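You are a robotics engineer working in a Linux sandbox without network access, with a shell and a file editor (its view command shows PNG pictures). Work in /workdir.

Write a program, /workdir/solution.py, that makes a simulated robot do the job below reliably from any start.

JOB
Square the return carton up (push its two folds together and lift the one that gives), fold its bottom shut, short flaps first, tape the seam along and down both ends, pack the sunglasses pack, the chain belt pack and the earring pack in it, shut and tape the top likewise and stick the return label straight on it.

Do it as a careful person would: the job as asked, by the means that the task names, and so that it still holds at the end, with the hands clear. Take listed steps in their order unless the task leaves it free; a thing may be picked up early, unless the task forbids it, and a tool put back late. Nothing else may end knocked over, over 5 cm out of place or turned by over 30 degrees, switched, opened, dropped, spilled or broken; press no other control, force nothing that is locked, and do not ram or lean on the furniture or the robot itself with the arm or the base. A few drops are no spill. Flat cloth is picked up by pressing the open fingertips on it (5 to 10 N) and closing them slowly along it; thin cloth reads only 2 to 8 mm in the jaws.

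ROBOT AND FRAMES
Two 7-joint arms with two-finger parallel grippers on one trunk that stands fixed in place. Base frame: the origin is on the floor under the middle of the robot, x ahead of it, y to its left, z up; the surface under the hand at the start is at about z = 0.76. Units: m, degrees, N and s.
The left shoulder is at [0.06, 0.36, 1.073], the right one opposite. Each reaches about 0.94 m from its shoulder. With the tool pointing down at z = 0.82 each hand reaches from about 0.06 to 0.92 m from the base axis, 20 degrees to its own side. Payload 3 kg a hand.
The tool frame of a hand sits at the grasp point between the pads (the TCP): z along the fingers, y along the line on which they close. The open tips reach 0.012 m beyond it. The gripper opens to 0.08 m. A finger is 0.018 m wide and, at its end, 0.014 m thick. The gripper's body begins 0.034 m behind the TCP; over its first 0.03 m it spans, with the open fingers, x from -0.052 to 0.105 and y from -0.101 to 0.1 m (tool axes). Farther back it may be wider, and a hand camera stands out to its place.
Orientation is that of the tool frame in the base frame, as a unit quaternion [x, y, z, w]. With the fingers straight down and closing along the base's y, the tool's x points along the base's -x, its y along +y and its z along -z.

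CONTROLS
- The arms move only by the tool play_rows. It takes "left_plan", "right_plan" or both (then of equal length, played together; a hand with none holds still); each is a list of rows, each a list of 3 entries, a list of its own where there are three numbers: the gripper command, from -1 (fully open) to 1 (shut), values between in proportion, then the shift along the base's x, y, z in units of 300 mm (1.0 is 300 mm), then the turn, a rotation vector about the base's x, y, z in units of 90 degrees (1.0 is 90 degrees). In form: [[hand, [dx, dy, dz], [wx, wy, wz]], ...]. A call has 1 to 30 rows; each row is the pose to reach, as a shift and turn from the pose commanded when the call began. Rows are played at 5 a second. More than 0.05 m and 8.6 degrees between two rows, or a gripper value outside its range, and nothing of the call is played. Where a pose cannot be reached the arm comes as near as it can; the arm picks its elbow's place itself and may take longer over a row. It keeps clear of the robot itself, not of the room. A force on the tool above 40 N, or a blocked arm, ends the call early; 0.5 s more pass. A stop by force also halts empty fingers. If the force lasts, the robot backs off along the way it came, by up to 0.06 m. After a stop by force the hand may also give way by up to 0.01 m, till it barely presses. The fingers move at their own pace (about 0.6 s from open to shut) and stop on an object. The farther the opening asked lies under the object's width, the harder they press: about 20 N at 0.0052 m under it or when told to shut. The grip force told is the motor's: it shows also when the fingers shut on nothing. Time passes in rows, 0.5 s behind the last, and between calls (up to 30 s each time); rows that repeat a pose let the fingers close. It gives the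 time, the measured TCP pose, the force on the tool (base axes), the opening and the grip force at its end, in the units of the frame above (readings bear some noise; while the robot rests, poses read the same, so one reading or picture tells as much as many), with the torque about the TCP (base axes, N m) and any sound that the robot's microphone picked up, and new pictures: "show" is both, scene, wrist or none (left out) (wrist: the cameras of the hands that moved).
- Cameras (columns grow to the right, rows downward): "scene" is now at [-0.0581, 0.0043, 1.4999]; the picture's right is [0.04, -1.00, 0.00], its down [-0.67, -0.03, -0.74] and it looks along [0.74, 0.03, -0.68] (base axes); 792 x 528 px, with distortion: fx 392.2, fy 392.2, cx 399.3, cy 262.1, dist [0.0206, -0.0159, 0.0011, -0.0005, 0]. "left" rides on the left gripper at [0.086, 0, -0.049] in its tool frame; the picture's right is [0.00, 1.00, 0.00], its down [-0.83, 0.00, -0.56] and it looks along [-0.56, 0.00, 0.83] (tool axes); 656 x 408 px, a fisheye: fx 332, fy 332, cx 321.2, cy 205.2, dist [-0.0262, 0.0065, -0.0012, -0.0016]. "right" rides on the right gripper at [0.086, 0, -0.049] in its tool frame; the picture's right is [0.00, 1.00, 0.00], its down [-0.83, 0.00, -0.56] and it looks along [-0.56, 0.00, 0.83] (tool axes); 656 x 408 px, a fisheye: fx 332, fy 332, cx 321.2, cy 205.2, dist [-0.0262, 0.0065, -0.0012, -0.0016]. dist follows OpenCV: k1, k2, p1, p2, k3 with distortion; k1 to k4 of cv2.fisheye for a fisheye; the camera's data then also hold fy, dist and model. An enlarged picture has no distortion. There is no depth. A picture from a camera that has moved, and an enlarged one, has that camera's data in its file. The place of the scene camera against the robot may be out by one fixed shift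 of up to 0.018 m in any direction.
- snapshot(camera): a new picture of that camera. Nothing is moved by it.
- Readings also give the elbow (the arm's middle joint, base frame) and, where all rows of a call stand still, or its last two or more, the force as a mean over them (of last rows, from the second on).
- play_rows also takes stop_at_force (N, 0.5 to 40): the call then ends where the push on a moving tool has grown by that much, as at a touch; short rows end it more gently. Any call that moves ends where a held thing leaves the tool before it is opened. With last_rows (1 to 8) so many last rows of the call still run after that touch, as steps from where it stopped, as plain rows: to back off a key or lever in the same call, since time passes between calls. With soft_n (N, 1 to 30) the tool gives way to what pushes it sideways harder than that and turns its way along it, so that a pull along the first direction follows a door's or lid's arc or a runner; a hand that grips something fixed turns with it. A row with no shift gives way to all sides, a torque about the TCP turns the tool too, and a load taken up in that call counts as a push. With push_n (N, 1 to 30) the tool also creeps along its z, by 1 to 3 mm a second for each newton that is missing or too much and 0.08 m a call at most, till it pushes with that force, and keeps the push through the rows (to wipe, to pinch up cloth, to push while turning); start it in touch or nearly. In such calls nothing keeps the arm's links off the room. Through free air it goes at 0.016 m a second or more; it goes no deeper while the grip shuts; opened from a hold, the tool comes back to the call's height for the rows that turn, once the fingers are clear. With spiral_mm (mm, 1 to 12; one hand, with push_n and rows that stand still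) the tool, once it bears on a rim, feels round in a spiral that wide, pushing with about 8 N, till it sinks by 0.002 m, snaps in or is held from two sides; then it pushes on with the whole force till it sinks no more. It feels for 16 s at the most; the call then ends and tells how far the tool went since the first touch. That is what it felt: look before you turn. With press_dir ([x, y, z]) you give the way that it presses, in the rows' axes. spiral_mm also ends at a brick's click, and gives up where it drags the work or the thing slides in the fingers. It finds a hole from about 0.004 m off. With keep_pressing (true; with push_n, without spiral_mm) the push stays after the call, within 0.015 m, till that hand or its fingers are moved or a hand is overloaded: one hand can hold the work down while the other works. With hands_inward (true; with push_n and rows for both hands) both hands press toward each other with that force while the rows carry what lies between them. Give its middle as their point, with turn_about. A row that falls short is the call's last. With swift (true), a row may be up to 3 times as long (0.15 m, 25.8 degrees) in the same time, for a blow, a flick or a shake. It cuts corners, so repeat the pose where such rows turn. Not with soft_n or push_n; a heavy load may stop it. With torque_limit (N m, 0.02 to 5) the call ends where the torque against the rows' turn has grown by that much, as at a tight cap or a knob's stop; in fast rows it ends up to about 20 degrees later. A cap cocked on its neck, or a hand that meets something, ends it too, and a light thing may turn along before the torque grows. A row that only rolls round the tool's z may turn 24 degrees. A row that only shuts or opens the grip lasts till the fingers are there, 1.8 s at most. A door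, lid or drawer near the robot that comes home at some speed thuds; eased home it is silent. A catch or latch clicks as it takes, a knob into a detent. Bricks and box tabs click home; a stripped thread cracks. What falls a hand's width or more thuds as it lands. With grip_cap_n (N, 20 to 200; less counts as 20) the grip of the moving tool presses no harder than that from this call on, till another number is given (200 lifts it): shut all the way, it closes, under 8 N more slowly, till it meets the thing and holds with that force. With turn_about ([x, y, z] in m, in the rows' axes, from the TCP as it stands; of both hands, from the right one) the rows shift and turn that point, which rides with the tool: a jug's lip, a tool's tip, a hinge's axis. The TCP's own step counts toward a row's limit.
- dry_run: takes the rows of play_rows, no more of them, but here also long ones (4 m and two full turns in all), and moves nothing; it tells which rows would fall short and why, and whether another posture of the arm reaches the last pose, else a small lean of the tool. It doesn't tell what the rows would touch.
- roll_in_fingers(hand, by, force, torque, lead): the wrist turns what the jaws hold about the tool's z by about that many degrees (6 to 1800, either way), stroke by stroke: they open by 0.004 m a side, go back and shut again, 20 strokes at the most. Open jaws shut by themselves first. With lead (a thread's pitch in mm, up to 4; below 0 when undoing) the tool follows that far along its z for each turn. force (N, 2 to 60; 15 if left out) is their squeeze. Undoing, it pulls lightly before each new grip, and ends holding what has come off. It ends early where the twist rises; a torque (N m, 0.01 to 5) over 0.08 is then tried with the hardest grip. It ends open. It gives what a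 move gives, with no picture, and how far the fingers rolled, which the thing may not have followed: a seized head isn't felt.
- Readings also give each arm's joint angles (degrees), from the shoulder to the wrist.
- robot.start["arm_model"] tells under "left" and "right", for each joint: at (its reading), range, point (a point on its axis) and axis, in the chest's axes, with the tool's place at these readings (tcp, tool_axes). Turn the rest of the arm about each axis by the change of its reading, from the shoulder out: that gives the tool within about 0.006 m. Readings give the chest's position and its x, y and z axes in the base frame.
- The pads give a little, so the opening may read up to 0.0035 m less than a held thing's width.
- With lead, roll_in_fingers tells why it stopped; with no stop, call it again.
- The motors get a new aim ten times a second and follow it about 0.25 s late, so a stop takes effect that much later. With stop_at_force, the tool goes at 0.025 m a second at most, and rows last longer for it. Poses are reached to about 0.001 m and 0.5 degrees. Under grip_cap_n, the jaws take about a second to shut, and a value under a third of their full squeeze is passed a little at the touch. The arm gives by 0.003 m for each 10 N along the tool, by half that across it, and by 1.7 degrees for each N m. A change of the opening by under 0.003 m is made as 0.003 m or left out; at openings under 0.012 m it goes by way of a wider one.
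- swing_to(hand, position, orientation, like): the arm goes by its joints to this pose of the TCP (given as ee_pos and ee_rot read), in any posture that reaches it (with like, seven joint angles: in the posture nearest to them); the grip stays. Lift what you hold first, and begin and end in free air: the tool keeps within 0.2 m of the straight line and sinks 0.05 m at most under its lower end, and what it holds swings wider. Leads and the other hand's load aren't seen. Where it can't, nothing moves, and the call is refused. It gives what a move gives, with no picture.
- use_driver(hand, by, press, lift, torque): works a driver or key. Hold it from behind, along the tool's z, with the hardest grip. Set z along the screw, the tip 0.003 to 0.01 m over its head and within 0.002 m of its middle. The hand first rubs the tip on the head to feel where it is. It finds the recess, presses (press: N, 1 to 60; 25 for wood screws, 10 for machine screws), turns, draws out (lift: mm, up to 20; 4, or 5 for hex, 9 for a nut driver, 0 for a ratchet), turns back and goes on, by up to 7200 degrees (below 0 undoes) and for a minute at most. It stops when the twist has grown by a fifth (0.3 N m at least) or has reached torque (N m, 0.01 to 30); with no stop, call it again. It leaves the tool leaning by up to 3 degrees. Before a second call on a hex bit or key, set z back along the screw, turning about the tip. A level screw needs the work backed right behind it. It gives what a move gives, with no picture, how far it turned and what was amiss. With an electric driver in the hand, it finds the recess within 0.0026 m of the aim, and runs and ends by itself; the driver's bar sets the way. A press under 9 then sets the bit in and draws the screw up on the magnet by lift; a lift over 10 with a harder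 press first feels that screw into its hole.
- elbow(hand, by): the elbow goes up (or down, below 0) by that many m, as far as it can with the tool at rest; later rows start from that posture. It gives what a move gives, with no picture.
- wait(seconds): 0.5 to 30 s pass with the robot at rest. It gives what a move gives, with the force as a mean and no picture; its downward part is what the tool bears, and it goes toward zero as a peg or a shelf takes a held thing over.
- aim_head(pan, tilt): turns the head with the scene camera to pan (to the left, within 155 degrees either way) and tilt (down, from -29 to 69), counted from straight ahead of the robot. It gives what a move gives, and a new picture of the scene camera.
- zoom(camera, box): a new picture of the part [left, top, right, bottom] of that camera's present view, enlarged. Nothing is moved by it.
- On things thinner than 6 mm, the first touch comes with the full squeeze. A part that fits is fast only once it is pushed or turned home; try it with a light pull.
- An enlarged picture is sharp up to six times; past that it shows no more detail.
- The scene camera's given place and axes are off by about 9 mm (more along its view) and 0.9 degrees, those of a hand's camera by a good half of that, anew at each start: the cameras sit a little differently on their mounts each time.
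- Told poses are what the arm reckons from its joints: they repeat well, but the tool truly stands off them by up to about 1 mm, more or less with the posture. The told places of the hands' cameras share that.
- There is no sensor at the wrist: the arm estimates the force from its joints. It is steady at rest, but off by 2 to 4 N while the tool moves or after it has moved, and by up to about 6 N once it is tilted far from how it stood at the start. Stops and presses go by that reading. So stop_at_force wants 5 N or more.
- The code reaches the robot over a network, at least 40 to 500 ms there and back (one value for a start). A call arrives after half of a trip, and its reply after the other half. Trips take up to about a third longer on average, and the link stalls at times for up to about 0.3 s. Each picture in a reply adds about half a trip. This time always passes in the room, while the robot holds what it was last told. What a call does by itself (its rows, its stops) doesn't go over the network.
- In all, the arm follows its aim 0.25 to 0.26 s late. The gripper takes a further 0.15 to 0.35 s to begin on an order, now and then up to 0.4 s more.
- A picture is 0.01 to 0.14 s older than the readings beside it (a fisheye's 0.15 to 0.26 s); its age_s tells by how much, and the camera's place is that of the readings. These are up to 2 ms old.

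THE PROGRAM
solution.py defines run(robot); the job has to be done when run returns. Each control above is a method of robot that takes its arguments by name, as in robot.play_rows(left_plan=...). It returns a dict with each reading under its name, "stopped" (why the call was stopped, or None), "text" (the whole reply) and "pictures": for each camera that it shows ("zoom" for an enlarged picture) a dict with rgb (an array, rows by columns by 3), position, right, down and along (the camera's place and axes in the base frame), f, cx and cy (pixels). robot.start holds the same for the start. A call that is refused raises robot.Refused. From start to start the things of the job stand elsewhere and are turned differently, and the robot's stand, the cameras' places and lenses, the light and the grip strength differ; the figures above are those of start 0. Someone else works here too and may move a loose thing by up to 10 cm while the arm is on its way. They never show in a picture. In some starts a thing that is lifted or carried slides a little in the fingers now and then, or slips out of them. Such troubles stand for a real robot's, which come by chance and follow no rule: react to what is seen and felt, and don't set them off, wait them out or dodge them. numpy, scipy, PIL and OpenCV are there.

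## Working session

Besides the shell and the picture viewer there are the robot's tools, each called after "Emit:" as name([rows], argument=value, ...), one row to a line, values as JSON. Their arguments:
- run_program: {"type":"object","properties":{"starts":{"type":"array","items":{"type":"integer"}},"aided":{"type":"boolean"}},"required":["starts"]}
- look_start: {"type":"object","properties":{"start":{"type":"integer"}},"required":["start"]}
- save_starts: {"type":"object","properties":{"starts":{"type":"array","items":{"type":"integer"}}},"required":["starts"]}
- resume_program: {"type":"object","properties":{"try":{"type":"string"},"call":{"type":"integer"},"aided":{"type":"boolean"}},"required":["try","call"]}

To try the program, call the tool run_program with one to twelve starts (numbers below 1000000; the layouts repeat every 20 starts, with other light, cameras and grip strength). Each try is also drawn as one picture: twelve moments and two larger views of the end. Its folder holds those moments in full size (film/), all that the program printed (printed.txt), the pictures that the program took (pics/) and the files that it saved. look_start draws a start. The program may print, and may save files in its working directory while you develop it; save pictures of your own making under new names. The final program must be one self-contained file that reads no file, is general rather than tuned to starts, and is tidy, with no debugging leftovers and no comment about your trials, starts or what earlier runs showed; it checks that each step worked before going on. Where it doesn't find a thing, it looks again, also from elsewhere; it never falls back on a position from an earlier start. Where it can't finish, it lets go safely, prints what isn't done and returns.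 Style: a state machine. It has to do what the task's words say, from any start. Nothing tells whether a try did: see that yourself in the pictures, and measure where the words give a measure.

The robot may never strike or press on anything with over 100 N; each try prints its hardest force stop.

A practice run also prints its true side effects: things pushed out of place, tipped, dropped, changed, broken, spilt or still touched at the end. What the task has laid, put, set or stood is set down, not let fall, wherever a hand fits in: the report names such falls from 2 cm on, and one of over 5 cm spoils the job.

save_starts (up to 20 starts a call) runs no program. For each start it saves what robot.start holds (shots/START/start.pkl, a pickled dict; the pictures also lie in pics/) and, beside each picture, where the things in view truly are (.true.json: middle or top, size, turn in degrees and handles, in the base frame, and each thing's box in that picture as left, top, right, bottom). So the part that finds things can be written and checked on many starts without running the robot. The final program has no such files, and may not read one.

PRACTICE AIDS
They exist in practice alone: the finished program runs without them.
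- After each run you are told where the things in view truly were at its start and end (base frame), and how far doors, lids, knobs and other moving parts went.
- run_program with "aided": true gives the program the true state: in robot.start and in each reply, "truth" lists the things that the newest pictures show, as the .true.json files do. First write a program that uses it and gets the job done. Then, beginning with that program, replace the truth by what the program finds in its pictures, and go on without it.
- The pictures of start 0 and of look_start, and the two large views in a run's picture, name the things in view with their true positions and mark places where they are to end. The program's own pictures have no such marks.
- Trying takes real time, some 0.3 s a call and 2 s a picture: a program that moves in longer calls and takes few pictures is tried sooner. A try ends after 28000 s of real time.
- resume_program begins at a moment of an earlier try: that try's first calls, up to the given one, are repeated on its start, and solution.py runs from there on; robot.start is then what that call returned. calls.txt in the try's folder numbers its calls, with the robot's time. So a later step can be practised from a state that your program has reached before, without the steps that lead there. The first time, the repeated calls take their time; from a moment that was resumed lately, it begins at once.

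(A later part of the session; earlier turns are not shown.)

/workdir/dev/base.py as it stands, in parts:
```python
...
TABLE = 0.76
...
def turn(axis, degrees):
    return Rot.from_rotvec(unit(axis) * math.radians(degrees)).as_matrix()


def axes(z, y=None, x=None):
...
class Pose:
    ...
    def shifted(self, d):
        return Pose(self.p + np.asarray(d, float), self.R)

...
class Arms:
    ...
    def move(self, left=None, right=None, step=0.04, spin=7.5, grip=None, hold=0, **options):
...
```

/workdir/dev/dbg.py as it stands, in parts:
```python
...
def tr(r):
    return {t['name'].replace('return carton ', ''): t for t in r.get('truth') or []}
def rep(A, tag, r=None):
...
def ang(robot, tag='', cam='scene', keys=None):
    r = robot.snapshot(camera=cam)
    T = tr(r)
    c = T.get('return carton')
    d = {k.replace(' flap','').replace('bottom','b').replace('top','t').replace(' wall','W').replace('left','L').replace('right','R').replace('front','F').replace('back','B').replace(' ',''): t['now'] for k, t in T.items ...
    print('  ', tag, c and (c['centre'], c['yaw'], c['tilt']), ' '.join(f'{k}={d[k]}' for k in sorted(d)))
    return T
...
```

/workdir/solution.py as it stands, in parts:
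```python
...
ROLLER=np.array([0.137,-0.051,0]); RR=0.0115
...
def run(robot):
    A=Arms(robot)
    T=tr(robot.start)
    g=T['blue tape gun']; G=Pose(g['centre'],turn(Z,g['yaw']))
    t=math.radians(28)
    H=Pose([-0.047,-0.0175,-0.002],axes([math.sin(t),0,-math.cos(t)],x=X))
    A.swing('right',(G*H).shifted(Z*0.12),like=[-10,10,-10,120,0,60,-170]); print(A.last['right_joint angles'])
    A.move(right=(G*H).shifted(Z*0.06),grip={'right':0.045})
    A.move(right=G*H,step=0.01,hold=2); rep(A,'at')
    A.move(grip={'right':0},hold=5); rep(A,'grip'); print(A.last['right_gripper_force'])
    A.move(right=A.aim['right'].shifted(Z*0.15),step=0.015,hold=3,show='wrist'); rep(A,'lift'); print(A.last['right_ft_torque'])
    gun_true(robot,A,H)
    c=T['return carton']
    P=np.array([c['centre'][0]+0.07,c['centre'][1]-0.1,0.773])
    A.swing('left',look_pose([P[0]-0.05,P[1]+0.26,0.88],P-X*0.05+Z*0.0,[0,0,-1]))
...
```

View /workdir/pics/a.png

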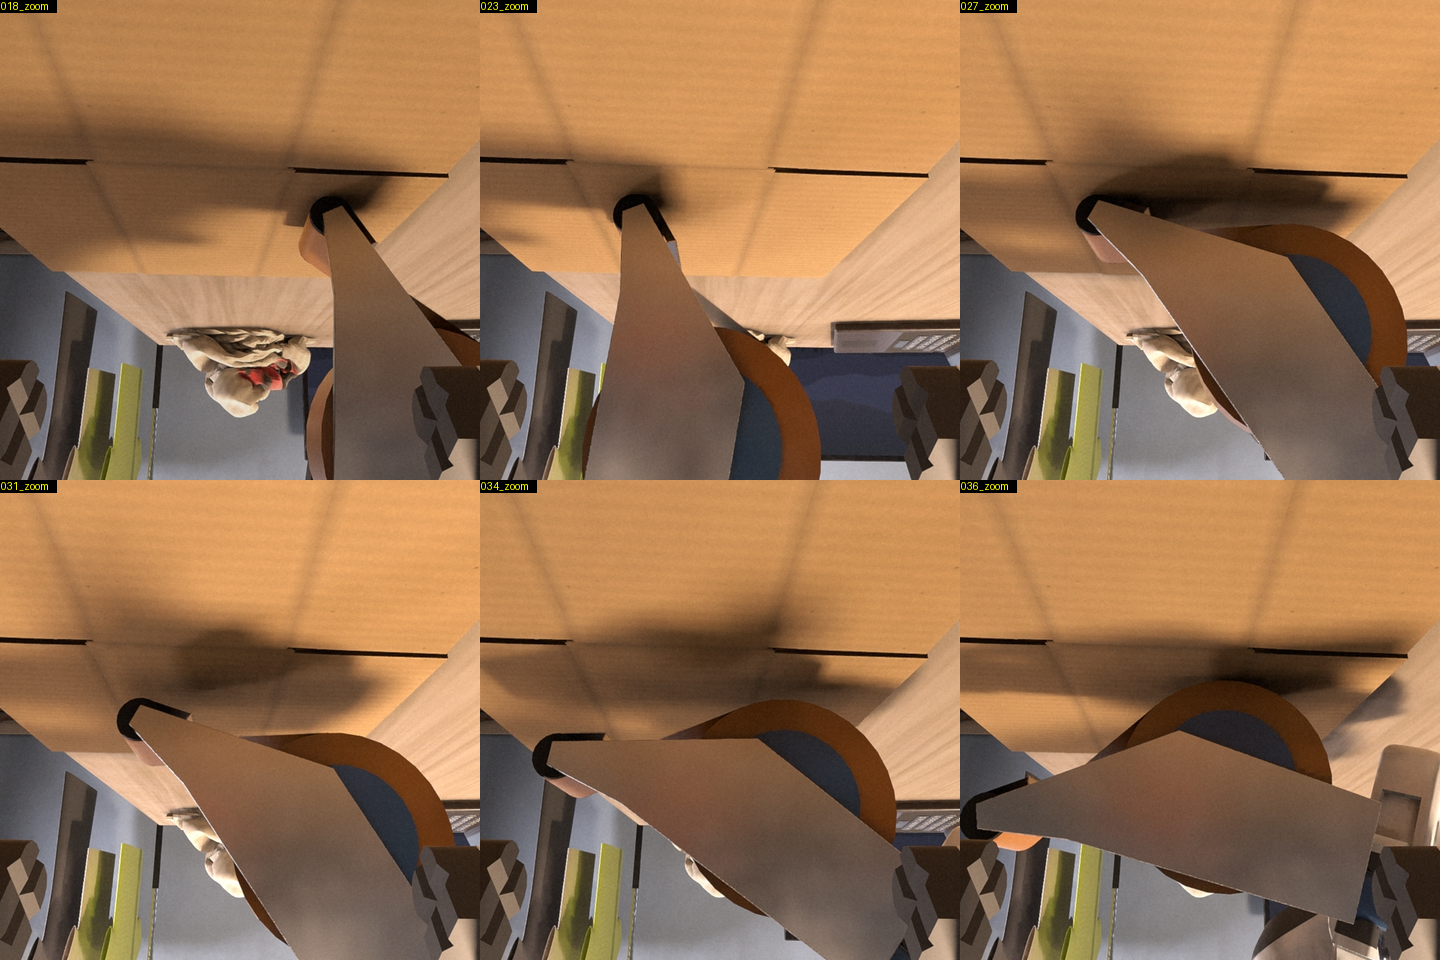

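```bash
cd /workdir
cat > dev/e3.py <<'E'
LONG,SHORT,CARD=0.22,0.16,0.0035
def diamond(theta):
    th=math.radians(theta); d=math.sqrt(LONG**2+SHORT**2+2*LONG*SHORT*math.cos(th))
    b=math.degrees(math.asin(SHORT*math.sin(th)/d))
    return d,theta-b,b
def fold_hand(side,theta,t,w):
    """pose in the diagonal frame: x from left fold to right fold, z to the top layer; origin in the middle"""
    d,a,b=diamond(theta)
    s=1 if side=='left' else -1
    up,lo=(a,b) if side=='left' else (b,a)
    up,lo,tt=map(math.radians,(up,lo,t))
    zt=np.array([math.sin(tt),-math.cos(tt)]); yt=np.array([math.cos(tt),math.sin(tt)])
    nu=np.array([-math.sin(up),math.cos(up)]); nl=np.array([-math.sin(lo),-math.cos(lo)])
    if t>=90-math.degrees(lo):
        tip=np.linalg.solve(np.array([nl,nu]),[CARD,CARD-w*(nu@yt)])
    else:
        free=CARD*nl+zt*0.002
        tip=np.linalg.solve(np.array([yt,nu]),[CARD*(nl@yt),CARD-w*(nu@yt)])
        if t<45 or (tip-free)@zt<0: tip=free
    tcp=tip+yt*w/2-zt*0.012
    return Pose([s*(tcp[0]-d/2),0,tcp[1]],axes([s*zt[0],0,zt[1]],x=-Y))
def run(robot):
    A=Arms(robot)
    T=tr(robot.start)
    c=T['return carton']
    C=Pose([c['centre'][0],c['centre'][1],TABLE],turn(Z,c['yaw']))
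    cx,cy,cz=C.R.T
    def hand(side,x,z,tilt,w):
        s=1 if side=='left' else -1
        zz=s*cx*math.sin(math.radians(tilt))-Z*math.cos(math.radians(tilt))
        yy=s*cx*math.cos(math.radians(tilt))+Z*math.sin(math.radians(tilt))
        return Pose(C*[x,0,z]-0.012*zz+yy*w/2,axes(zz,x=-cy))
    L=hand('left',-0.11-0.01,0.0035,12,0.08); Rr=hand('right',0.27+0.01,0.009,16,0.08)
    A.move(L.shifted([0,0,0.1]),Rr.shifted([0,0,0.1]),grip={'left':0.08,'right':0.08})
    A.move([L.shifted(Z*0.03),L],[Rr.shifted(Z*0.03),Rr],step=0.02,hold=2); rep(A,'down')
    A.move(L.shifted(cx*0.016),Rr.shifted(-cx*0.016),step=0.004,hold=2); rep(A,'in')
    A.move(right=A.aim['right'].shifted(Z*0.025),step=0.005,hold=2); rep(A,'lift'); ang(robot)
    mid=C*[0.08,0,0]
    def both(theta,tl,trr,w,h,gam=0,roll=0,sq=0.0):
        D=Pose(mid+Z*h,C.R@turn(Y,-gam)@turn(X,-roll))
        return (D*fold_hand('left',theta,tl,w).shifted(X*sq)),(D*fold_hand('right',theta,trr,w).shifted(-X*sq))
    for th,tl,trr,w,h,gam,roll,sq in ((20,20,22,0.08,0.04,5,0,0.003),(30,28,26,0.06,0.06,3,0,0.002),(45,38,32,0.04,0.1,0,0,0.002),(65,50,42,0.025,0.13,0,0,0.001),(68,70,60,0.025,0.16,0,0,0.001),(72,90,90,0.025,0.19,0,0,0.001),(75,90,90,0.025,0.19,0,45,0.001),(80,90,90,0.025,0.18,0,90,0.001),(90,90,90,0.025,0.14,0,90,0.001),(122,90,90,0.025,0.14,0,90,0.001),(110,90,90,0.025,0.13,0,90,0.001),(80,90,90,0.025,0.13,0,90,0.001)):
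        l,r=both(th,tl,trr,w,h,gam,roll,sq)
        A.move(l,r,step=0.012,spin=4,hold=2,grip={'left':w,'right':w}); rep(A,f'{th} {tl} {roll}'); ang(robot)
    print(A.last['left_joint angles'],A.last['right_joint angles'])
    A.move(A.aim['left'].shifted(-cx*0.04+Z*0.1),A.aim['right'].shifted(cx*0.04+Z*0.1)); robot.wait(seconds=3); T=ang(robot)
    print(T['return carton inside'])
E
cat dev/base.py dev/dbg.py dev/e3.py > solution.py; python3 - <<'E'
exec(open('/workdir/solution.py').read())
for a in ((20,20,.08),(30,28,.06),(45,38,.04),(65,50,.025),(68,60,.025),(68,70,.025),(72,90,.025),(90,90,.025),(122,90,.025)):
    print(a,np.round(diamond(a[0]),3),np.round(fold_hand('left',*a).p,4),np.round(fold_hand('right',*a).p,4))
E
```

```text
(20, 20, 0.08) [ 0.374 11.595  8.405] [-0.1535  0.      0.0196] [0.1537 0.     0.0196]
(30, 28, 0.06) [ 0.367 17.423 12.577] [-0.1627  0.      0.0195] [0.1629 0.     0.0196]
(45, 38, 0.04) [ 0.352 26.242 18.758] [-0.1674  0.      0.0169] [0.1679 0.     0.0171]
(65, 50, 0.025) [ 0.322 38.244 26.756] [-0.1623  0.      0.0129] [0.1603 0.     0.0111]
(68, 60, 0.025) [ 0.317 40.079 27.921] [-0.1608  0.      0.0118] [0.1578 0.     0.0083]
(68, 70, 0.025) [ 0.317 40.079 27.921] [-0.1597  0.      0.0089] [0.1578 0.     0.0049]
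(72, 90, 0.025) [ 0.309 42.544 29.456] [-0.1558  0.      0.0023] [ 0.1558  0.     -0.0023]
(90, 90, 0.025) [ 0.272 53.973 36.027] [-0.141   0.      0.0031] [ 0.141   0.     -0.0031]
(122, 90, 0.025) [ 0.192 76.9   45.1  ] [-0.1069  0.      0.0067] [ 0.1069  0.     -0.0067]
```

Emit:
run_program(starts=[4], aided=true)

```text
start 4: the program crashed; ended at 54 s after 32 calls; force stops 0; side effects: none; picture: runs/010_start4/film.png
truly, at the start (base frame, m): return carton middle [0.576, -0.169, 0.762], turned -93.0 degrees; sunglasses pack middle [0.717, 0.073, 0.78], turned -89.0 degrees; return carton inside top [0.531, -0.167, 0.843], turned -93.0 degrees; chain belt pack middle [0.533, 0.075, 0.778], turned 137.0 degrees; earring pack middle [0.537, 0.192, 0.774], turned -92.0 degrees; return label middle [0.673, 0.253, 0.835], turned -119.0 degrees; return carton back wall middle [0.567, -0.329, 0.771], turned to 178.0 degrees (shut 90.0, open 0.0); return carton back top flap middle [0.659, -0.334, 0.771], turned to 0.0 degrees (shut 90.0, open 0.0); return carton back bottom flap middle [0.476, -0.324, 0.771], turned to 0.0 degrees (shut 90.0, open 0.0); return carton right bottom flap middle [0.478, -0.354, 0.765], turned to -0.0 degrees (shut 90.0, open 0.0); return carton front top flap middle [0.667, -0.174, 0.762], turned to 0.0 degrees (shut 90.0, open 0.0); return carton left wall middle [0.577, -0.139, 0.768], turned to 2.0 degrees (shut 90.0, open 0.0); blue tape gun middle [0.654, -0.563, 0.789], turned 19.0 degrees; return carton front bottom flap middle [0.484, -0.164, 0.762], turned to 0.0 degrees (shut 90.0, open 0.0); return carton left top flap middle [0.664, -0.144, 0.768], turned to 0.0 degrees (shut 90.0, open 0.0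); return carton left bottom flap middle [0.49, -0.135, 0.768], turned to 0.0 degrees (shut 90.0, open 0.0)
truly, at the end (base frame, m): return carton middle [0.548, -0.193, 0.762], turned -98.0 degrees; sunglasses pack middle [0.717, 0.073, 0.78], turned -89.0 degrees; return carton inside top [0.504, -0.186, 0.843], turned -98.0 degrees; chain belt pack middle [0.533, 0.075, 0.778], turned 137.0 degrees; earring pack middle [0.537, 0.192, 0.774], turned -92.0 degrees; return label middle [0.673, 0.253, 0.835], turned -119.0 degrees; return carton back top flap middle [0.617, -0.349, 0.834], turned to 0.6 degrees (shut 90.0, open 0.0); return carton back wall middle [0.527, -0.335, 0.835], turned to 154.3 degrees (shut 90.0, open 0.0); return carton left wall middle [0.554, -0.155, 0.8], turned to 25.7 degrees (shut 90.0, open 0.0); return carton left top flap middle [0.64, -0.168, 0.8], turned to 0.1 degrees (shut 90.0, open 0.0); return carton back bottom flap middle [0.436, -0.322, 0.835], turned to 0.0 degrees (shut 90.0, open 0.0); return carton left bottom flap middle [0.467, -0.142, 0.8], turned to 0.0 degrees (shut 90.0, open 0.0); return carton right bottom flap middle [0.434, -0.361, 0.797], turned to 1.0 degrees (shut 90.0, open 0.0); blue tape gun middle [0.654, -0.563, 0.789], turned 19.0 degrees; return carton front top flap middle [0.638, -0.206, 0.763], turned to 1.1 degrees (shut 90.0, open 0.0); return carton front bottom flap middle [0.457, -0.179, 0.762], turned to 0.0 degrees (shut 90.0, open 0.0)
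truly, parts that move: return carton back wall turns from 90 (shut) to 0 (open) degrees: 178 at the start, 88.7 to 178 on the way, 154.3 at the end; return carton back top flap turns from 90 (shut) to 0 (open) degrees: 0 at the start, 0 to 0.6 on the way, 0.6 at the end; return carton back bottom flap turns from 90 (shut) to 0 (open) degrees: 0 at the start, 0 to 0 on the way, 0 at the end; return carton right bottom flap turns from 90 (shut) to 0 (open) degrees: -0 at the start, -0 to 1 on the way, 1 at the end; return carton front top flap turns from 90 (shut) to 0 (open) degrees: 0 at the start, 0 to 2.3 on the way, 1.1 at the end; return carton left wall turns from 90 (shut) to 0 (open) degrees: 2 at the start, 2 to 91.3 on the way, 25.7 at the end; return carton front bottom flap turns from 90 (shut) to 0 (open) degrees: 0 at the start, 0 to 0 on the way, 0 at the end; return carton left top flap turns from 90 (shut) to 0 (open) degrees: 0 at the start, 0 to 0.1 on the way, 0.1 at the end
 Rb=-0.0 Rt=-0.0
68 70 0 t=23.5 rt=40 | l [0.581 -0.090 0.929] F[-0.1 3.5 -0.2] o0.0257 | r [0.563 -0.405 0.928] F[-3.0 -2.7 -1.0] o0.0257
    ([0.574, -0.191, 0.854], -93.0, 31) BW=105.6 Bb=0.0 Bt=-0.0 Ft=-0.0 LW=74.4 Lb=-0.0 Lt=-0.0 RW=74.4 Rb=-0.0 Rt=-0.0
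72 90 0 t=27.1 rt=48 | l [0.581 -0.094 0.952] F[1.1 4.0 1.4] o0.0255 | r [0.564 -0.404 0.947] F[-1.0 -3.5 -1.7] o0.0256
    ([0.573, -0.196, 0.872], -93.0, 36) BW=94.6 Bb=0.0 Bt=-0.0 Ft=-0.0 LW=85.4 Lb=-0.0 Lt=-0.0 RW=85.4 Rb=-0.0 Rt=-0.0
75 90 45 t=31.5 rt=55 | l [0.582 -0.096 0.952] F[1.3 1.7 0.9] o0.0255 | r [0.562 -0.402 0.948] F[0.0 -2.3 0.4] o0.0255
    ([0.527, -0.195, 0.888], -116.0, 49) BW=92.3 Bb=0.0 Bt=-0.0 Ft=0.6 LW=87.7 Lb=-0.0 Lt=-0.0 RW=87.7 Rb=-0.0 Rt=-0.0
80 90 90 t=36.0 rt=65 | l [0.583 -0.100 0.941] F[0.3 2.7 1.9] o0.0255 | r [0.561 -0.397 0.940] F[-1.8 -2.5 1.3] o0.0255
    ([0.524, -0.195, 0.889], -120.0, 50) BW=88.7 Bb=0.0 Bt=-0.0 Ft=2.3 LW=91.3 Lb=-0.0 Lt=-0.0 RW=91.3 Rb=-0.0 Rt=-0.0
90 90 90 t=38.8 rt=70 | l [0.582 -0.109 0.900] F[-2.0 0.3 1.4] o0.0254 | r [0.562 -0.388 0.900] F[-1.9 -0.9 1.1] o0.0254
    ([0.55, -0.197, 0.838], -100.0, 44) BW=136.5 Bb=0.0 Bt=0.2 Fb=0.0 Ft=1.2 LW=43.5 Lb=0.0 Lt=0.1 RW=43.5 Rt=0.7
122 90 90 t=41.4 rt=75 | l [0.584 -0.142 0.900] F[-0.5 1.1 0.2] o0.0254 | r [0.559 -0.355 0.900] F[-1.4 -2.4 2.0] o0.0254
    ([0.543, -0.225, 0.841], -99.0, 44) BW=137.0 Bb=0.0 Bt=0.6 Fb=0.0 Ft=1.2 LW=43.0 Lb=0.0 Lt=0.1 RW=43.0 Rt=1.3
110 90 90 t=43.8 rt=79 | l [0.583 -0.130 0.890] F[-1.3 0.2 0.6] o0.0254 | r [0.561 -0.368 0.890] F[-1.8 0.6 1.5] o0.0254
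    ([0.544, -0.22, 0.833], -98.0, 40) BW=139.9 Bb=0.0 Bt=0.6 Fb=0.0 Ft=1.2 LW=40.1 Lb=0.0 Lt=0.1 RW=40.1 Rb=1.0
80 90 90 t=46.4 rt=83 | l [0.582 -0.100 0.890] F[-1.5 -1.5 1.0] o0.0254 | r [0.561 -0.397 0.890] F[-1.4 -0.2 0.6] o0.0254
    ([0.548, -0.193, 0.762], -98.0, 0) BW=154.3 Bb=0.0 Bt=0.6 Fb=0.0 Ft=1.1 LW=25.7 Lb=0.0 Lt=0.1 Rb=1.0
[-27.1, 79.0, 69.1, 106.1, 57.0, 28.4, 34.6] [-27.5, 38.1, -0.7, 113.9, 67.7, 101.6, 25.5]
    ([0.548, -0.193, 0.762], -98.0, 0) BW=154.3 Bb=0.0 Bt=0.6 Fb=0.0 Ft=1.1 LW=25.7 Lb=0.0 Lt=0.1 Rb=1.0
Traceback (most recent call last):
  File "solution.py", line 220, in run
    print(T['return carton inside'])
          ~^^^^^^^^^^^^^^^^^^^^^^^^
KeyError: 'return carton inside'
```

```bash
cd /workdir; ls; ls runs; cat dev/base.py; cat dev/dbg.py; cat dev/e3.py
```

```text
dev
pics
runs
shots
solution.py
start0
002_start3
003_start3
004_start4
005_start4
006_start4
007_start4
008_start4
009_start4
010_start4
import math
import cv2
import numpy as np
from scipy.spatial.transform import Rotation as Rot

X, Y, Z = np.eye(3)
TABLE = 0.76
SIDES = ("left", "right")


def unit(v):
    v = np.array(v, float)
    return v / np.linalg.norm(v)


def turn(axis, degrees):
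    return Rot.from_rotvec(unit(axis) * math.radians(degrees)).as_matrix()


def axes(z, y=None, x=None):
    z = unit(z)
    if y is not None:
        y = unit(np.array(y, float) - z * np.dot(y, z))
        return np.stack([np.cross(y, z), y, z], 1)
    x = unit(np.array(x, float) - z * np.dot(x, z))
    return np.stack([x, np.cross(z, x), z], 1)


class Pose:
    def __init__(self, p, R=None):
        self.p = np.array(p, float)
        self.R = np.eye(3) if R is None else np.array(R, float)

    def __mul__(self, other):
        if isinstance(other, Pose):
            return Pose(self.p + self.R @ other.p, self.R @ other.R)
        return self.p + np.asarray(other, float) @ self.R.T

    def inv(self):
        return Pose(-self.R.T @ self.p, self.R.T)

    def shifted(self, d):
        return Pose(self.p + np.asarray(d, float), self.R)

    def turned(self, axis, degrees, about=None):
        T = turn(axis, degrees)
        c = self.p if about is None else np.asarray(about, float)
        return Pose(c + T @ (self.p - c), T @ self.R)

    def gap(self, other):
        return (float(np.linalg.norm(other.p - self.p)),
                math.degrees(Rot.from_matrix(other.R @ self.R.T).magnitude()))

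    def toward(self, other, s):
        w = Rot.from_matrix(other.R @ self.R.T).as_rotvec()
        return Pose(self.p + s * (other.p - self.p), Rot.from_rotvec(s * w).as_matrix() @ self.R)

    def quat(self):
        return [float(a) for a in Rot.from_matrix(self.R).as_quat()]


class Arms:
    def __init__(self, robot):
        self.robot = robot
        self.last = robot.start
        self.aim = {}
        self.gap = {}
        for h in SIDES:
            self.aim[h] = self.pose(h)
            self.gap[h] = min(0.08, self.last[h + "_opening"] + 0.0004)

    def pose(self, h):
        return Pose(self.last[h + "_ee_pos"], Rot.from_quat(self.last[h + "_ee_rot"]).as_matrix())

    def force(self, h):
        return np.array(self.last[h + "_ft_force"], float)

    def opening(self, h):
        return self.last[h + "_opening"]

    def sync(self, *hands):
        for h in hands or SIDES:
            self.aim[h] = self.pose(h)

    def swing(self, h, pose, like=None):
        kw = {} if like is None else {"like": [float(a) for a in like]}
        self.last = self.robot.swing_to(hand=h, position=[float(a) for a in pose.p], orientation=pose.quat(), **kw)
        self.sync(h)
        return self.last

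    def move(self, left=None, right=None, step=0.04, spin=7.5, grip=None, hold=0, **options):
        ways = {h: (w if isinstance(w, list) else [w]) for h, w in zip(SIDES, (left, right)) if w is not None}
        for h, g in (grip or {}).items():
            self.gap[h] = g
            ways.setdefault(h, [self.aim[h]])
        legs = max(len(w) for w in ways.values())
        rows = {h: [] for h in ways}
        at = {h: self.aim[h] for h in ways}
        for i in range(legs):
            goal = {h: w[min(i, len(w) - 1)] for h, w in ways.items()}
            gaps = [at[h].gap(goal[h]) for h in ways]
            n = max(1, *(math.ceil(max(d / step, a / spin) - 1e-6) for d, a in gaps))
            for h in ways:
                rows[h] += [at[h].toward(goal[h], (k + 1) / n) for k in range(n)]
            at = goal
        for h in ways:
            rows[h] += [rows[h][-1]] * hold
        count = len(next(iter(rows.values())))
        calls = math.ceil(count / 30)
        for c in range(calls):
            part = slice(c * count // calls, (c + 1) * count // calls)
            plans = {h + "_plan": [self.row(h, q) for q in rows[h][part]] for h in ways}
            self.last = self.robot.play_rows(**plans, **options)
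            if self.last["stopped"]:
                self.sync(*ways)
                return False
            for h in ways:
                self.aim[h] = rows[h][part][-1]
        return True

    def row(self, h, q):
        w = Rot.from_matrix(q.R @ self.aim[h].R.T).as_rotvec() / (math.pi / 2)
        return [float(np.clip(1 - self.gap[h] / 0.04, -1, 1)),
                [float(a) for a in (q.p - self.aim[h].p) / 0.3], [float(a) for a in w]]

import time as _time
_T0 = _time.time()
def tr(r):
    return {t['name'].replace('return carton ', ''): t for t in r.get('truth') or []}
def rep(A, tag, r=None):
    r = r or A.last
    f = lambda v, n=3: '[' + ' '.join(f'{a:.{n}f}' for a in v) + ']'
    s = f"{tag} t={r['time']} rt={_time.time()-_T0:.0f}"
    for h in SIDES:
        s += f" | {h[0]} {f(r[h+'_ee_pos'])} F{f(r[h+'_ft_force'],1)} o{r[h+'_opening']:.4f}"
    if r['stopped']: s += ' STOP ' + str(r['stopped'])
    ex = [l for l in r['text'].split('\n') if not l.startswith(('time', 'left_', 'right_', 'chest', 'head', 'left joints', 'right joints', 'stops so', 'stopped in'))]
    print(s, *ex)
def angles(robot, cam='scene'):
    r = robot.snapshot(camera=cam)
    T = tr(r)
    c = T.get('return carton')
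    print('    ', c and (c['centre'], c['yaw'], c['tilt']), {k.replace(' flap','').replace('bottom','b').replace('top','t'): t['now'] for k, t in T.items() if 'now' in t})
    return T
def rep1(A, tag):
    r = A.last
    f = lambda v, n=3: '[' + ' '.join(f'{a:.{n}f}' for a in v) + ']'
    print(tag, *(f"{h[0]} F{f(r[h+'_ft_force'],1)}" for h in SIDES), r['stopped'] or '')
def ang(robot, tag='', cam='scene', keys=None):
    r = robot.snapshot(camera=cam)
    T = tr(r)
    c = T.get('return carton')
    d = {k.replace(' flap','').replace('bottom','b').replace('top','t').replace(' wall','W').replace('left','L').replace('right','R').replace('front','F').replace('back','B').replace(' ',''): t['now'] for k, t in T.items() if 'now' in t}
    print('  ', tag, c and (c['centre'], c['yaw'], c['tilt']), ' '.join(f'{k}={d[k]}' for k in sorted(d)))
    return T
def look_pose(cam,target,up):
    a=unit(np.array(target)-np.array(cam))
    d=-np.array(up,float); d=unit(d-a*(d@a)); r=np.cross(d,a)
    C=np.stack([r,d,a],1)
    Ct=np.array([[0,1,0],[-0.827,0,-0.5622],[-0.5622,0,0.827]]).T
    R=C@Ct.T
    return Pose(np.array(cam)-R@np.array([0.086,0,-0.049]),R)
def zoom_at(robot, cam, P, half, pic=None):
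    pic = pic or robot.snapshot(camera=cam)['pictures'][cam]
    c = np.array([pic['right'], pic['down'], pic['along']]) @ (np.array(P) - pic['position'])
    if pic.get('model') == 'fisheye':
        th = math.atan2(math.hypot(c[0], c[1]), c[2]); k = th / max(1e-9, math.hypot(c[0], c[1]))
    else: k = 1 / c[2]
    u, v = pic['cx'] + pic['f'] * k * c[0], pic['cy'] + pic['f'] * k * c[1]
    s = half / np.linalg.norm(c) * pic['f']
    H, W = pic['rgb'].shape[:2]
    box = [int(max(0, u - s)), int(max(0, v - s * .66)), int(min(W, u + s)), int(min(H, v + s * .66))]
    return robot.zoom(camera=cam, box=box)
LONG,SHORT,CARD=0.22,0.16,0.0035
def diamond(theta):
    th=math.radians(theta); d=math.sqrt(LONG**2+SHORT**2+2*LONG*SHORT*math.cos(th))
    b=math.degrees(math.asin(SHORT*math.sin(th)/d))
    return d,theta-b,b
def fold_hand(side,theta,t,w):
    """pose in the diagonal frame: x from left fold to right fold, z to the top layer; origin in the middle"""
    d,a,b=diamond(theta)
    s=1 if side=='left' else -1
    up,lo=(a,b) if side=='left' else (b,a)
    up,lo,tt=map(math.radians,(up,lo,t))
    zt=np.array([math.sin(tt),-math.cos(tt)]); yt=np.array([math.cos(tt),math.sin(tt)])
    nu=np.array([-math.sin(up),math.cos(up)]); nl=np.array([-math.sin(lo),-math.cos(lo)])
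    if t>=90-math.degrees(lo):
        tip=np.linalg.solve(np.array([nl,nu]),[CARD,CARD-w*(nu@yt)])
    else:
        free=CARD*nl+zt*0.002
        tip=np.linalg.solve(np.array([yt,nu]),[CARD*(nl@yt),CARD-w*(nu@yt)])
        if t<45 or (tip-free)@zt<0: tip=free
    tcp=tip+yt*w/2-zt*0.012
    return Pose([s*(tcp[0]-d/2),0,tcp[1]],axes([s*zt[0],0,zt[1]],x=-Y))
def run(robot):
    A=Arms(robot)
    T=tr(robot.start)
    c=T['return carton']
    C=Pose([c['centre'][0],c['centre'][1],TABLE],turn(Z,c['yaw']))
    cx,cy,cz=C.R.T
    def hand(side,x,z,tilt,w):
        s=1 if side=='left' else -1
        zz=s*cx*math.sin(math.radians(tilt))-Z*math.cos(math.radians(tilt))
        yy=s*cx*math.cos(math.radians(tilt))+Z*math.sin(math.radians(tilt))
        return Pose(C*[x,0,z]-0.012*zz+yy*w/2,axes(zz,x=-cy))
    L=hand('left',-0.11-0.01,0.0035,12,0.08); Rr=hand('right',0.27+0.01,0.009,16,0.08)
    A.move(L.shifted([0,0,0.1]),Rr.shifted([0,0,0.1]),grip={'left':0.08,'right':0.08})
    A.move([L.shifted(Z*0.03),L],[Rr.shifted(Z*0.03),Rr],step=0.02,hold=2); rep(A,'down')
    A.move(L.shifted(cx*0.016),Rr.shifted(-cx*0.016),step=0.004,hold=2); rep(A,'in')
    A.move(right=A.aim['right'].shifted(Z*0.025),step=0.005,hold=2); rep(A,'lift'); ang(robot)
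    mid=C*[0.08,0,0]
    def both(theta,tl,trr,w,h,gam=0,roll=0,sq=0.0):
        D=Pose(mid+Z*h,C.R@turn(Y,-gam)@turn(X,-roll))
        return (D*fold_hand('left',theta,tl,w).shifted(X*sq)),(D*fold_hand('right',theta,trr,w).shifted(-X*sq))
    for th,tl,trr,w,h,gam,roll,sq in ((20,20,22,0.08,0.04,5,0,0.003),(30,28,26,0.06,0.06,3,0,0.002),(45,38,32,0.04,0.1,0,0,0.002),(65,50,42,0.025,0.13,0,0,0.001),(68,70,60,0.025,0.16,0,0,0.001),(72,90,90,0.025,0.19,0,0,0.001),(75,90,90,0.025,0.19,0,45,0.001),(80,90,90,0.025,0.18,0,90,0.001),(90,90,90,0.025,0.14,0,90,0.001),(122,90,90,0.025,0.14,0,90,0.001),(110,90,90,0.025,0.13,0,90,0.001),(80,90,90,0.025,0.13,0,90,0.001)):
        l,r=both(th,tl,trr,w,h,gam,roll,sq)
        A.move(l,r,step=0.012,spin=4,hold=2,grip={'left':w,'right':w}); rep(A,f'{th} {tl} {roll}'); ang(robot)
    print(A.last['left_joint angles'],A.last['right_joint angles'])
    A.move(A.aim['left'].shifted(-cx*0.04+Z*0.1),A.aim['right'].shifted(cx*0.04+Z*0.1)); robot.wait(seconds=3); T=ang(robot)
    print(T['return carton inside'])
```

```bash
cd /workdir; ls runs/010*; ls runs/010*/film runs/010*/pics; cat runs/010*/printed.txt | cut -c1-260; cat runs/010*/calls.txt | cut -c1-160
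```

```text
calls.txt
film
film.png
pics
printed.txt
solution.py
runs/010_start4/film:
00_0s.png
01_10s.png
02_13s.png
03_18s.png
04_21s.png
05_28s.png
06_32s.png
07_39s.png
08_42s.png
09_47s.png
10_53s.png
11_54s.png

runs/010_start4/pics:
000_left.json
000_left.png
000_right.json
000_right.png
000_scene.json
000_scene.png
006_scene.json
006_scene.png
008_scene.json
008_scene.png
010_scene.json
010_scene.png
012_scene.json
012_scene.png
014_scene.json
014_scene.png
016_scene.json
016_scene.png
018_scene.json
018_scene.png
020_scene.json
020_scene.png
022_scene.json
022_scene.png
024_scene.json
024_scene.png
026_scene.json
026_scene.png
028_scene.json
028_scene.png
030_scene.json
030_scene.png
034_scene.json
034_scene.png
down t=5.3 rt=5 | l [0.580 -0.086 0.784] F[0.1 3.2 -0.2] o0.0800 | r [0.564 -0.413 0.792] F[0.2 0.7 1.1] o0.0800
in t=7.4 rt=8 | l [0.582 -0.096 0.783] F[0.8 12.6 0.8] o0.0800 | r [0.564 -0.402 0.792] F[-0.9 -11.3 0.3] o0.0800
lift t=9.7 rt=12 | l [0.582 -0.096 0.783] F[0.6 12.3 0.7] o0.0800 | r [0.564 -0.401 0.817] F[-1.7 -9.2 -0.9] o0.0800
    ([0.576, -0.169, 0.766], -93.0, 2) BW=174.1 Bb=0.0 Bt=0.0 Fb=0.0 Ft=0.0 LW=5.9 Lb=0.0 Lt=0.0 Rb=-0.0
20 20 0 t=12.5 rt=17 | l [0.581 -0.093 0.805] F[0.5 9.3 -2.9] o0.0800 | r [0.564 -0.402 0.835] F[-0.9 -8.4 0.7] o0.0800
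    ([0.575, -0.171, 0.776], -93.0, 0) BW=168.4 Bb=0.0 Bt=0.0 Fb=0.0 Ft=0.0 LW=11.5 Lb=0.0 Lt=0.0 Rb=-0.0
30 28 0 t=15.2 rt=23 | l [0.581 -0.086 0.831] F[0.3 5.9 -0.7] o0.0608 | r [0.564 -0.409 0.847] F[-0.9 -4.4 -0.3] o0.0608
    ([0.575, -0.174, 0.786], -93.0, 9) BW=151.6 Bb=-0.0 Bt=-0.0 Fb=-0.0 Ft=-0.0 LW=28.4 Lb=-0.0 Lt=-0.0 Rb=-0.0
45 38 0 t=17.9 rt=29 | l [0.581 -0.083 0.877] F[-0.7 5.0 -1.2] o0.0404 | r [0.563 -0.413 0.876] F[-0.7 -4.3 0.9] o0.0406
    ([0.575, -0.177, 0.818], -93.0, 19) BW=134.8 Bb=-0.0 Bt=-0.0 Fb=-0.0 Ft=-0.0 LW=45.2 Lb=-0.0 Lt=-0.0 RW=45.2 Rb=-0.0
65 50 0 t=20.5 rt=34 | l [0.580 -0.087 0.903] F[-0.9 2.1 -0.4] o0.0257 | r [0.564 -0.409 0.903] F[-0.9 -1.8 -0.3] o0.0257
    ([0.573, -0.185, 0.834], -93.0, 26) BW=115.7 Bb=-0.0 Bt=-0.0 Ft=-0.0 LW=64.3 Lb=-0.0 Lt=-0.0 RW=64.3 Rb=-0.0 Rt=-0.0
68 70 0 t=23.5 rt=40 | l [0.581 -0.090 0.929] F[-0.1 3.5 -0.2] o0.0257 | r [0.563 -0.405 0.928] F[-3.0 -2.7 -1.0] o0.0257
    ([0.574, -0.191, 0.854], -93.0, 31) BW=105.6 Bb=0.0 Bt=-0.0 Ft=-0.0 LW=74.4 Lb=-0.0 Lt=-0.0 RW=74.4 Rb=-0.0 Rt=-0.0
72 90 0 t=27.1 rt=48 | l [0.581 -0.094 0.952] F[1.1 4.0 1.4] o0.0255 | r [0.564 -0.404 0.947] F[-1.0 -3.5 -1.7] o0.0256
    ([0.573, -0.196, 0.872], -93.0, 36) BW=94.6 Bb=0.0 Bt=-0.0 Ft=-0.0 LW=85.4 Lb=-0.0 Lt=-0.0 RW=85.4 Rb=-0.0 Rt=-0.0
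75 90 45 t=31.5 rt=55 | l [0.582 -0.096 0.952] F[1.3 1.7 0.9] o0.0255 | r [0.562 -0.402 0.948] F[0.0 -2.3 0.4] o0.0255
    ([0.527, -0.195, 0.888], -116.0, 49) BW=92.3 Bb=0.0 Bt=-0.0 Ft=0.6 LW=87.7 Lb=-0.0 Lt=-0.0 RW=87.7 Rb=-0.0 Rt=-0.0
80 90 90 t=36.0 rt=65 | l [0.583 -0.100 0.941] F[0.3 2.7 1.9] o0.0255 | r [0.561 -0.397 0.940] F[-1.8 -2.5 1.3] o0.0255
    ([0.524, -0.195, 0.889], -120.0, 50) BW=88.7 Bb=0.0 Bt=-0.0 Ft=2.3 LW=91.3 Lb=-0.0 Lt=-0.0 RW=91.3 Rb=-0.0 Rt=-0.0
90 90 90 t=38.8 rt=70 | l [0.582 -0.109 0.900] F[-2.0 0.3 1.4] o0.0254 | r [0.562 -0.388 0.900] F[-1.9 -0.9 1.1] o0.0254
    ([0.55, -0.197, 0.838], -100.0, 44) BW=136.5 Bb=0.0 Bt=0.2 Fb=0.0 Ft=1.2 LW=43.5 Lb=0.0 Lt=0.1 RW=43.5 Rt=0.7
122 90 90 t=41.4 rt=75 | l [0.584 -0.142 0.900] F[-0.5 1.1 0.2] o0.0254 | r [0.559 -0.355 0.900] F[-1.4 -2.4 2.0] o0.0254
    ([0.543, -0.225, 0.841], -99.0, 44) BW=137.0 Bb=0.0 Bt=0.6 Fb=0.0 Ft=1.2 LW=43.0 Lb=0.0 Lt=0.1 RW=43.0 Rt=1.3
110 90 90 t=43.8 rt=79 | l [0.583 -0.130 0.890] F[-1.3 0.2 0.6] o0.0254 | r [0.561 -0.368 0.890] F[-1.8 0.6 1.5] o0.0254
    ([0.544, -0.22, 0.833], -98.0, 40) BW=139.9 Bb=0.0 Bt=0.6 Fb=0.0 Ft=1.2 LW=40.1 Lb=0.0 Lt=0.1 RW=40.1 Rb=1.0
80 90 90 t=46.4 rt=83 | l [0.582 -0.100 0.890] F[-1.5 -1.5 1.0] o0.0254 | r [0.561 -0.397 0.890] F[-1.4 -0.2 0.6] o0.0254
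    ([0.548, -0.193, 0.762], -98.0, 0) BW=154.3 Bb=0.0 Bt=0.6 Fb=0.0 Ft=1.1 LW=25.7 Lb=0.0 Lt=0.1 Rb=1.0
[-27.1, 79.0, 69.1, 106.1, 57.0, 28.4, 34.6] [-27.5, 38.1, -0.7, 113.9, 67.7, 101.6, 25.5]
    ([0.548, -0.193, 0.762], -98.0, 0) BW=154.3 Bb=0.0 Bt=0.6 Fb=0.0 Ft=1.1 LW=25.7 Lb=0.0 Lt=0.1 Rb=1.0
Traceback (most recent call last):
  File "solution.py", line 220, in run
    print(T['return carton inside'])
          ~^^^^^^^^^^^^^^^^^^^^^^^^
KeyError: 'return carton inside'
1 2.8 s play_rows
2 5.3 s play_rows
3 7.4 s play_rows
4 9.7 s play_rows
5 10.2 s snapshot
6 12.5 s play_rows
7 13.0 s snapshot
8 15.2 s play_rows
9 15.6 s snapshot
10 17.9 s play_rows
11 18.4 s snapshot
12 20.5 s play_rows
13 21.0 s snapshot
14 23.5 s play_rows
15 23.9 s snapshot
16 27.1 s play_rows
17 27.5 s snapshot
18 31.5 s play_rows
19 32.0 s snapshot
20 36.0 s play_rows
21 36.4 s snapshot
22 38.8 s play_rows
23 39.2 s snapshot
24 41.4 s play_rows
25 41.8 s snapshot
26 43.8 s play_rows
27 44.2 s snapshot
28 46.4 s play_rows
29 46.8 s snapshot
30 49.3 s play_rows
31 53.2 s wait
32 53.7 s snapshot
```

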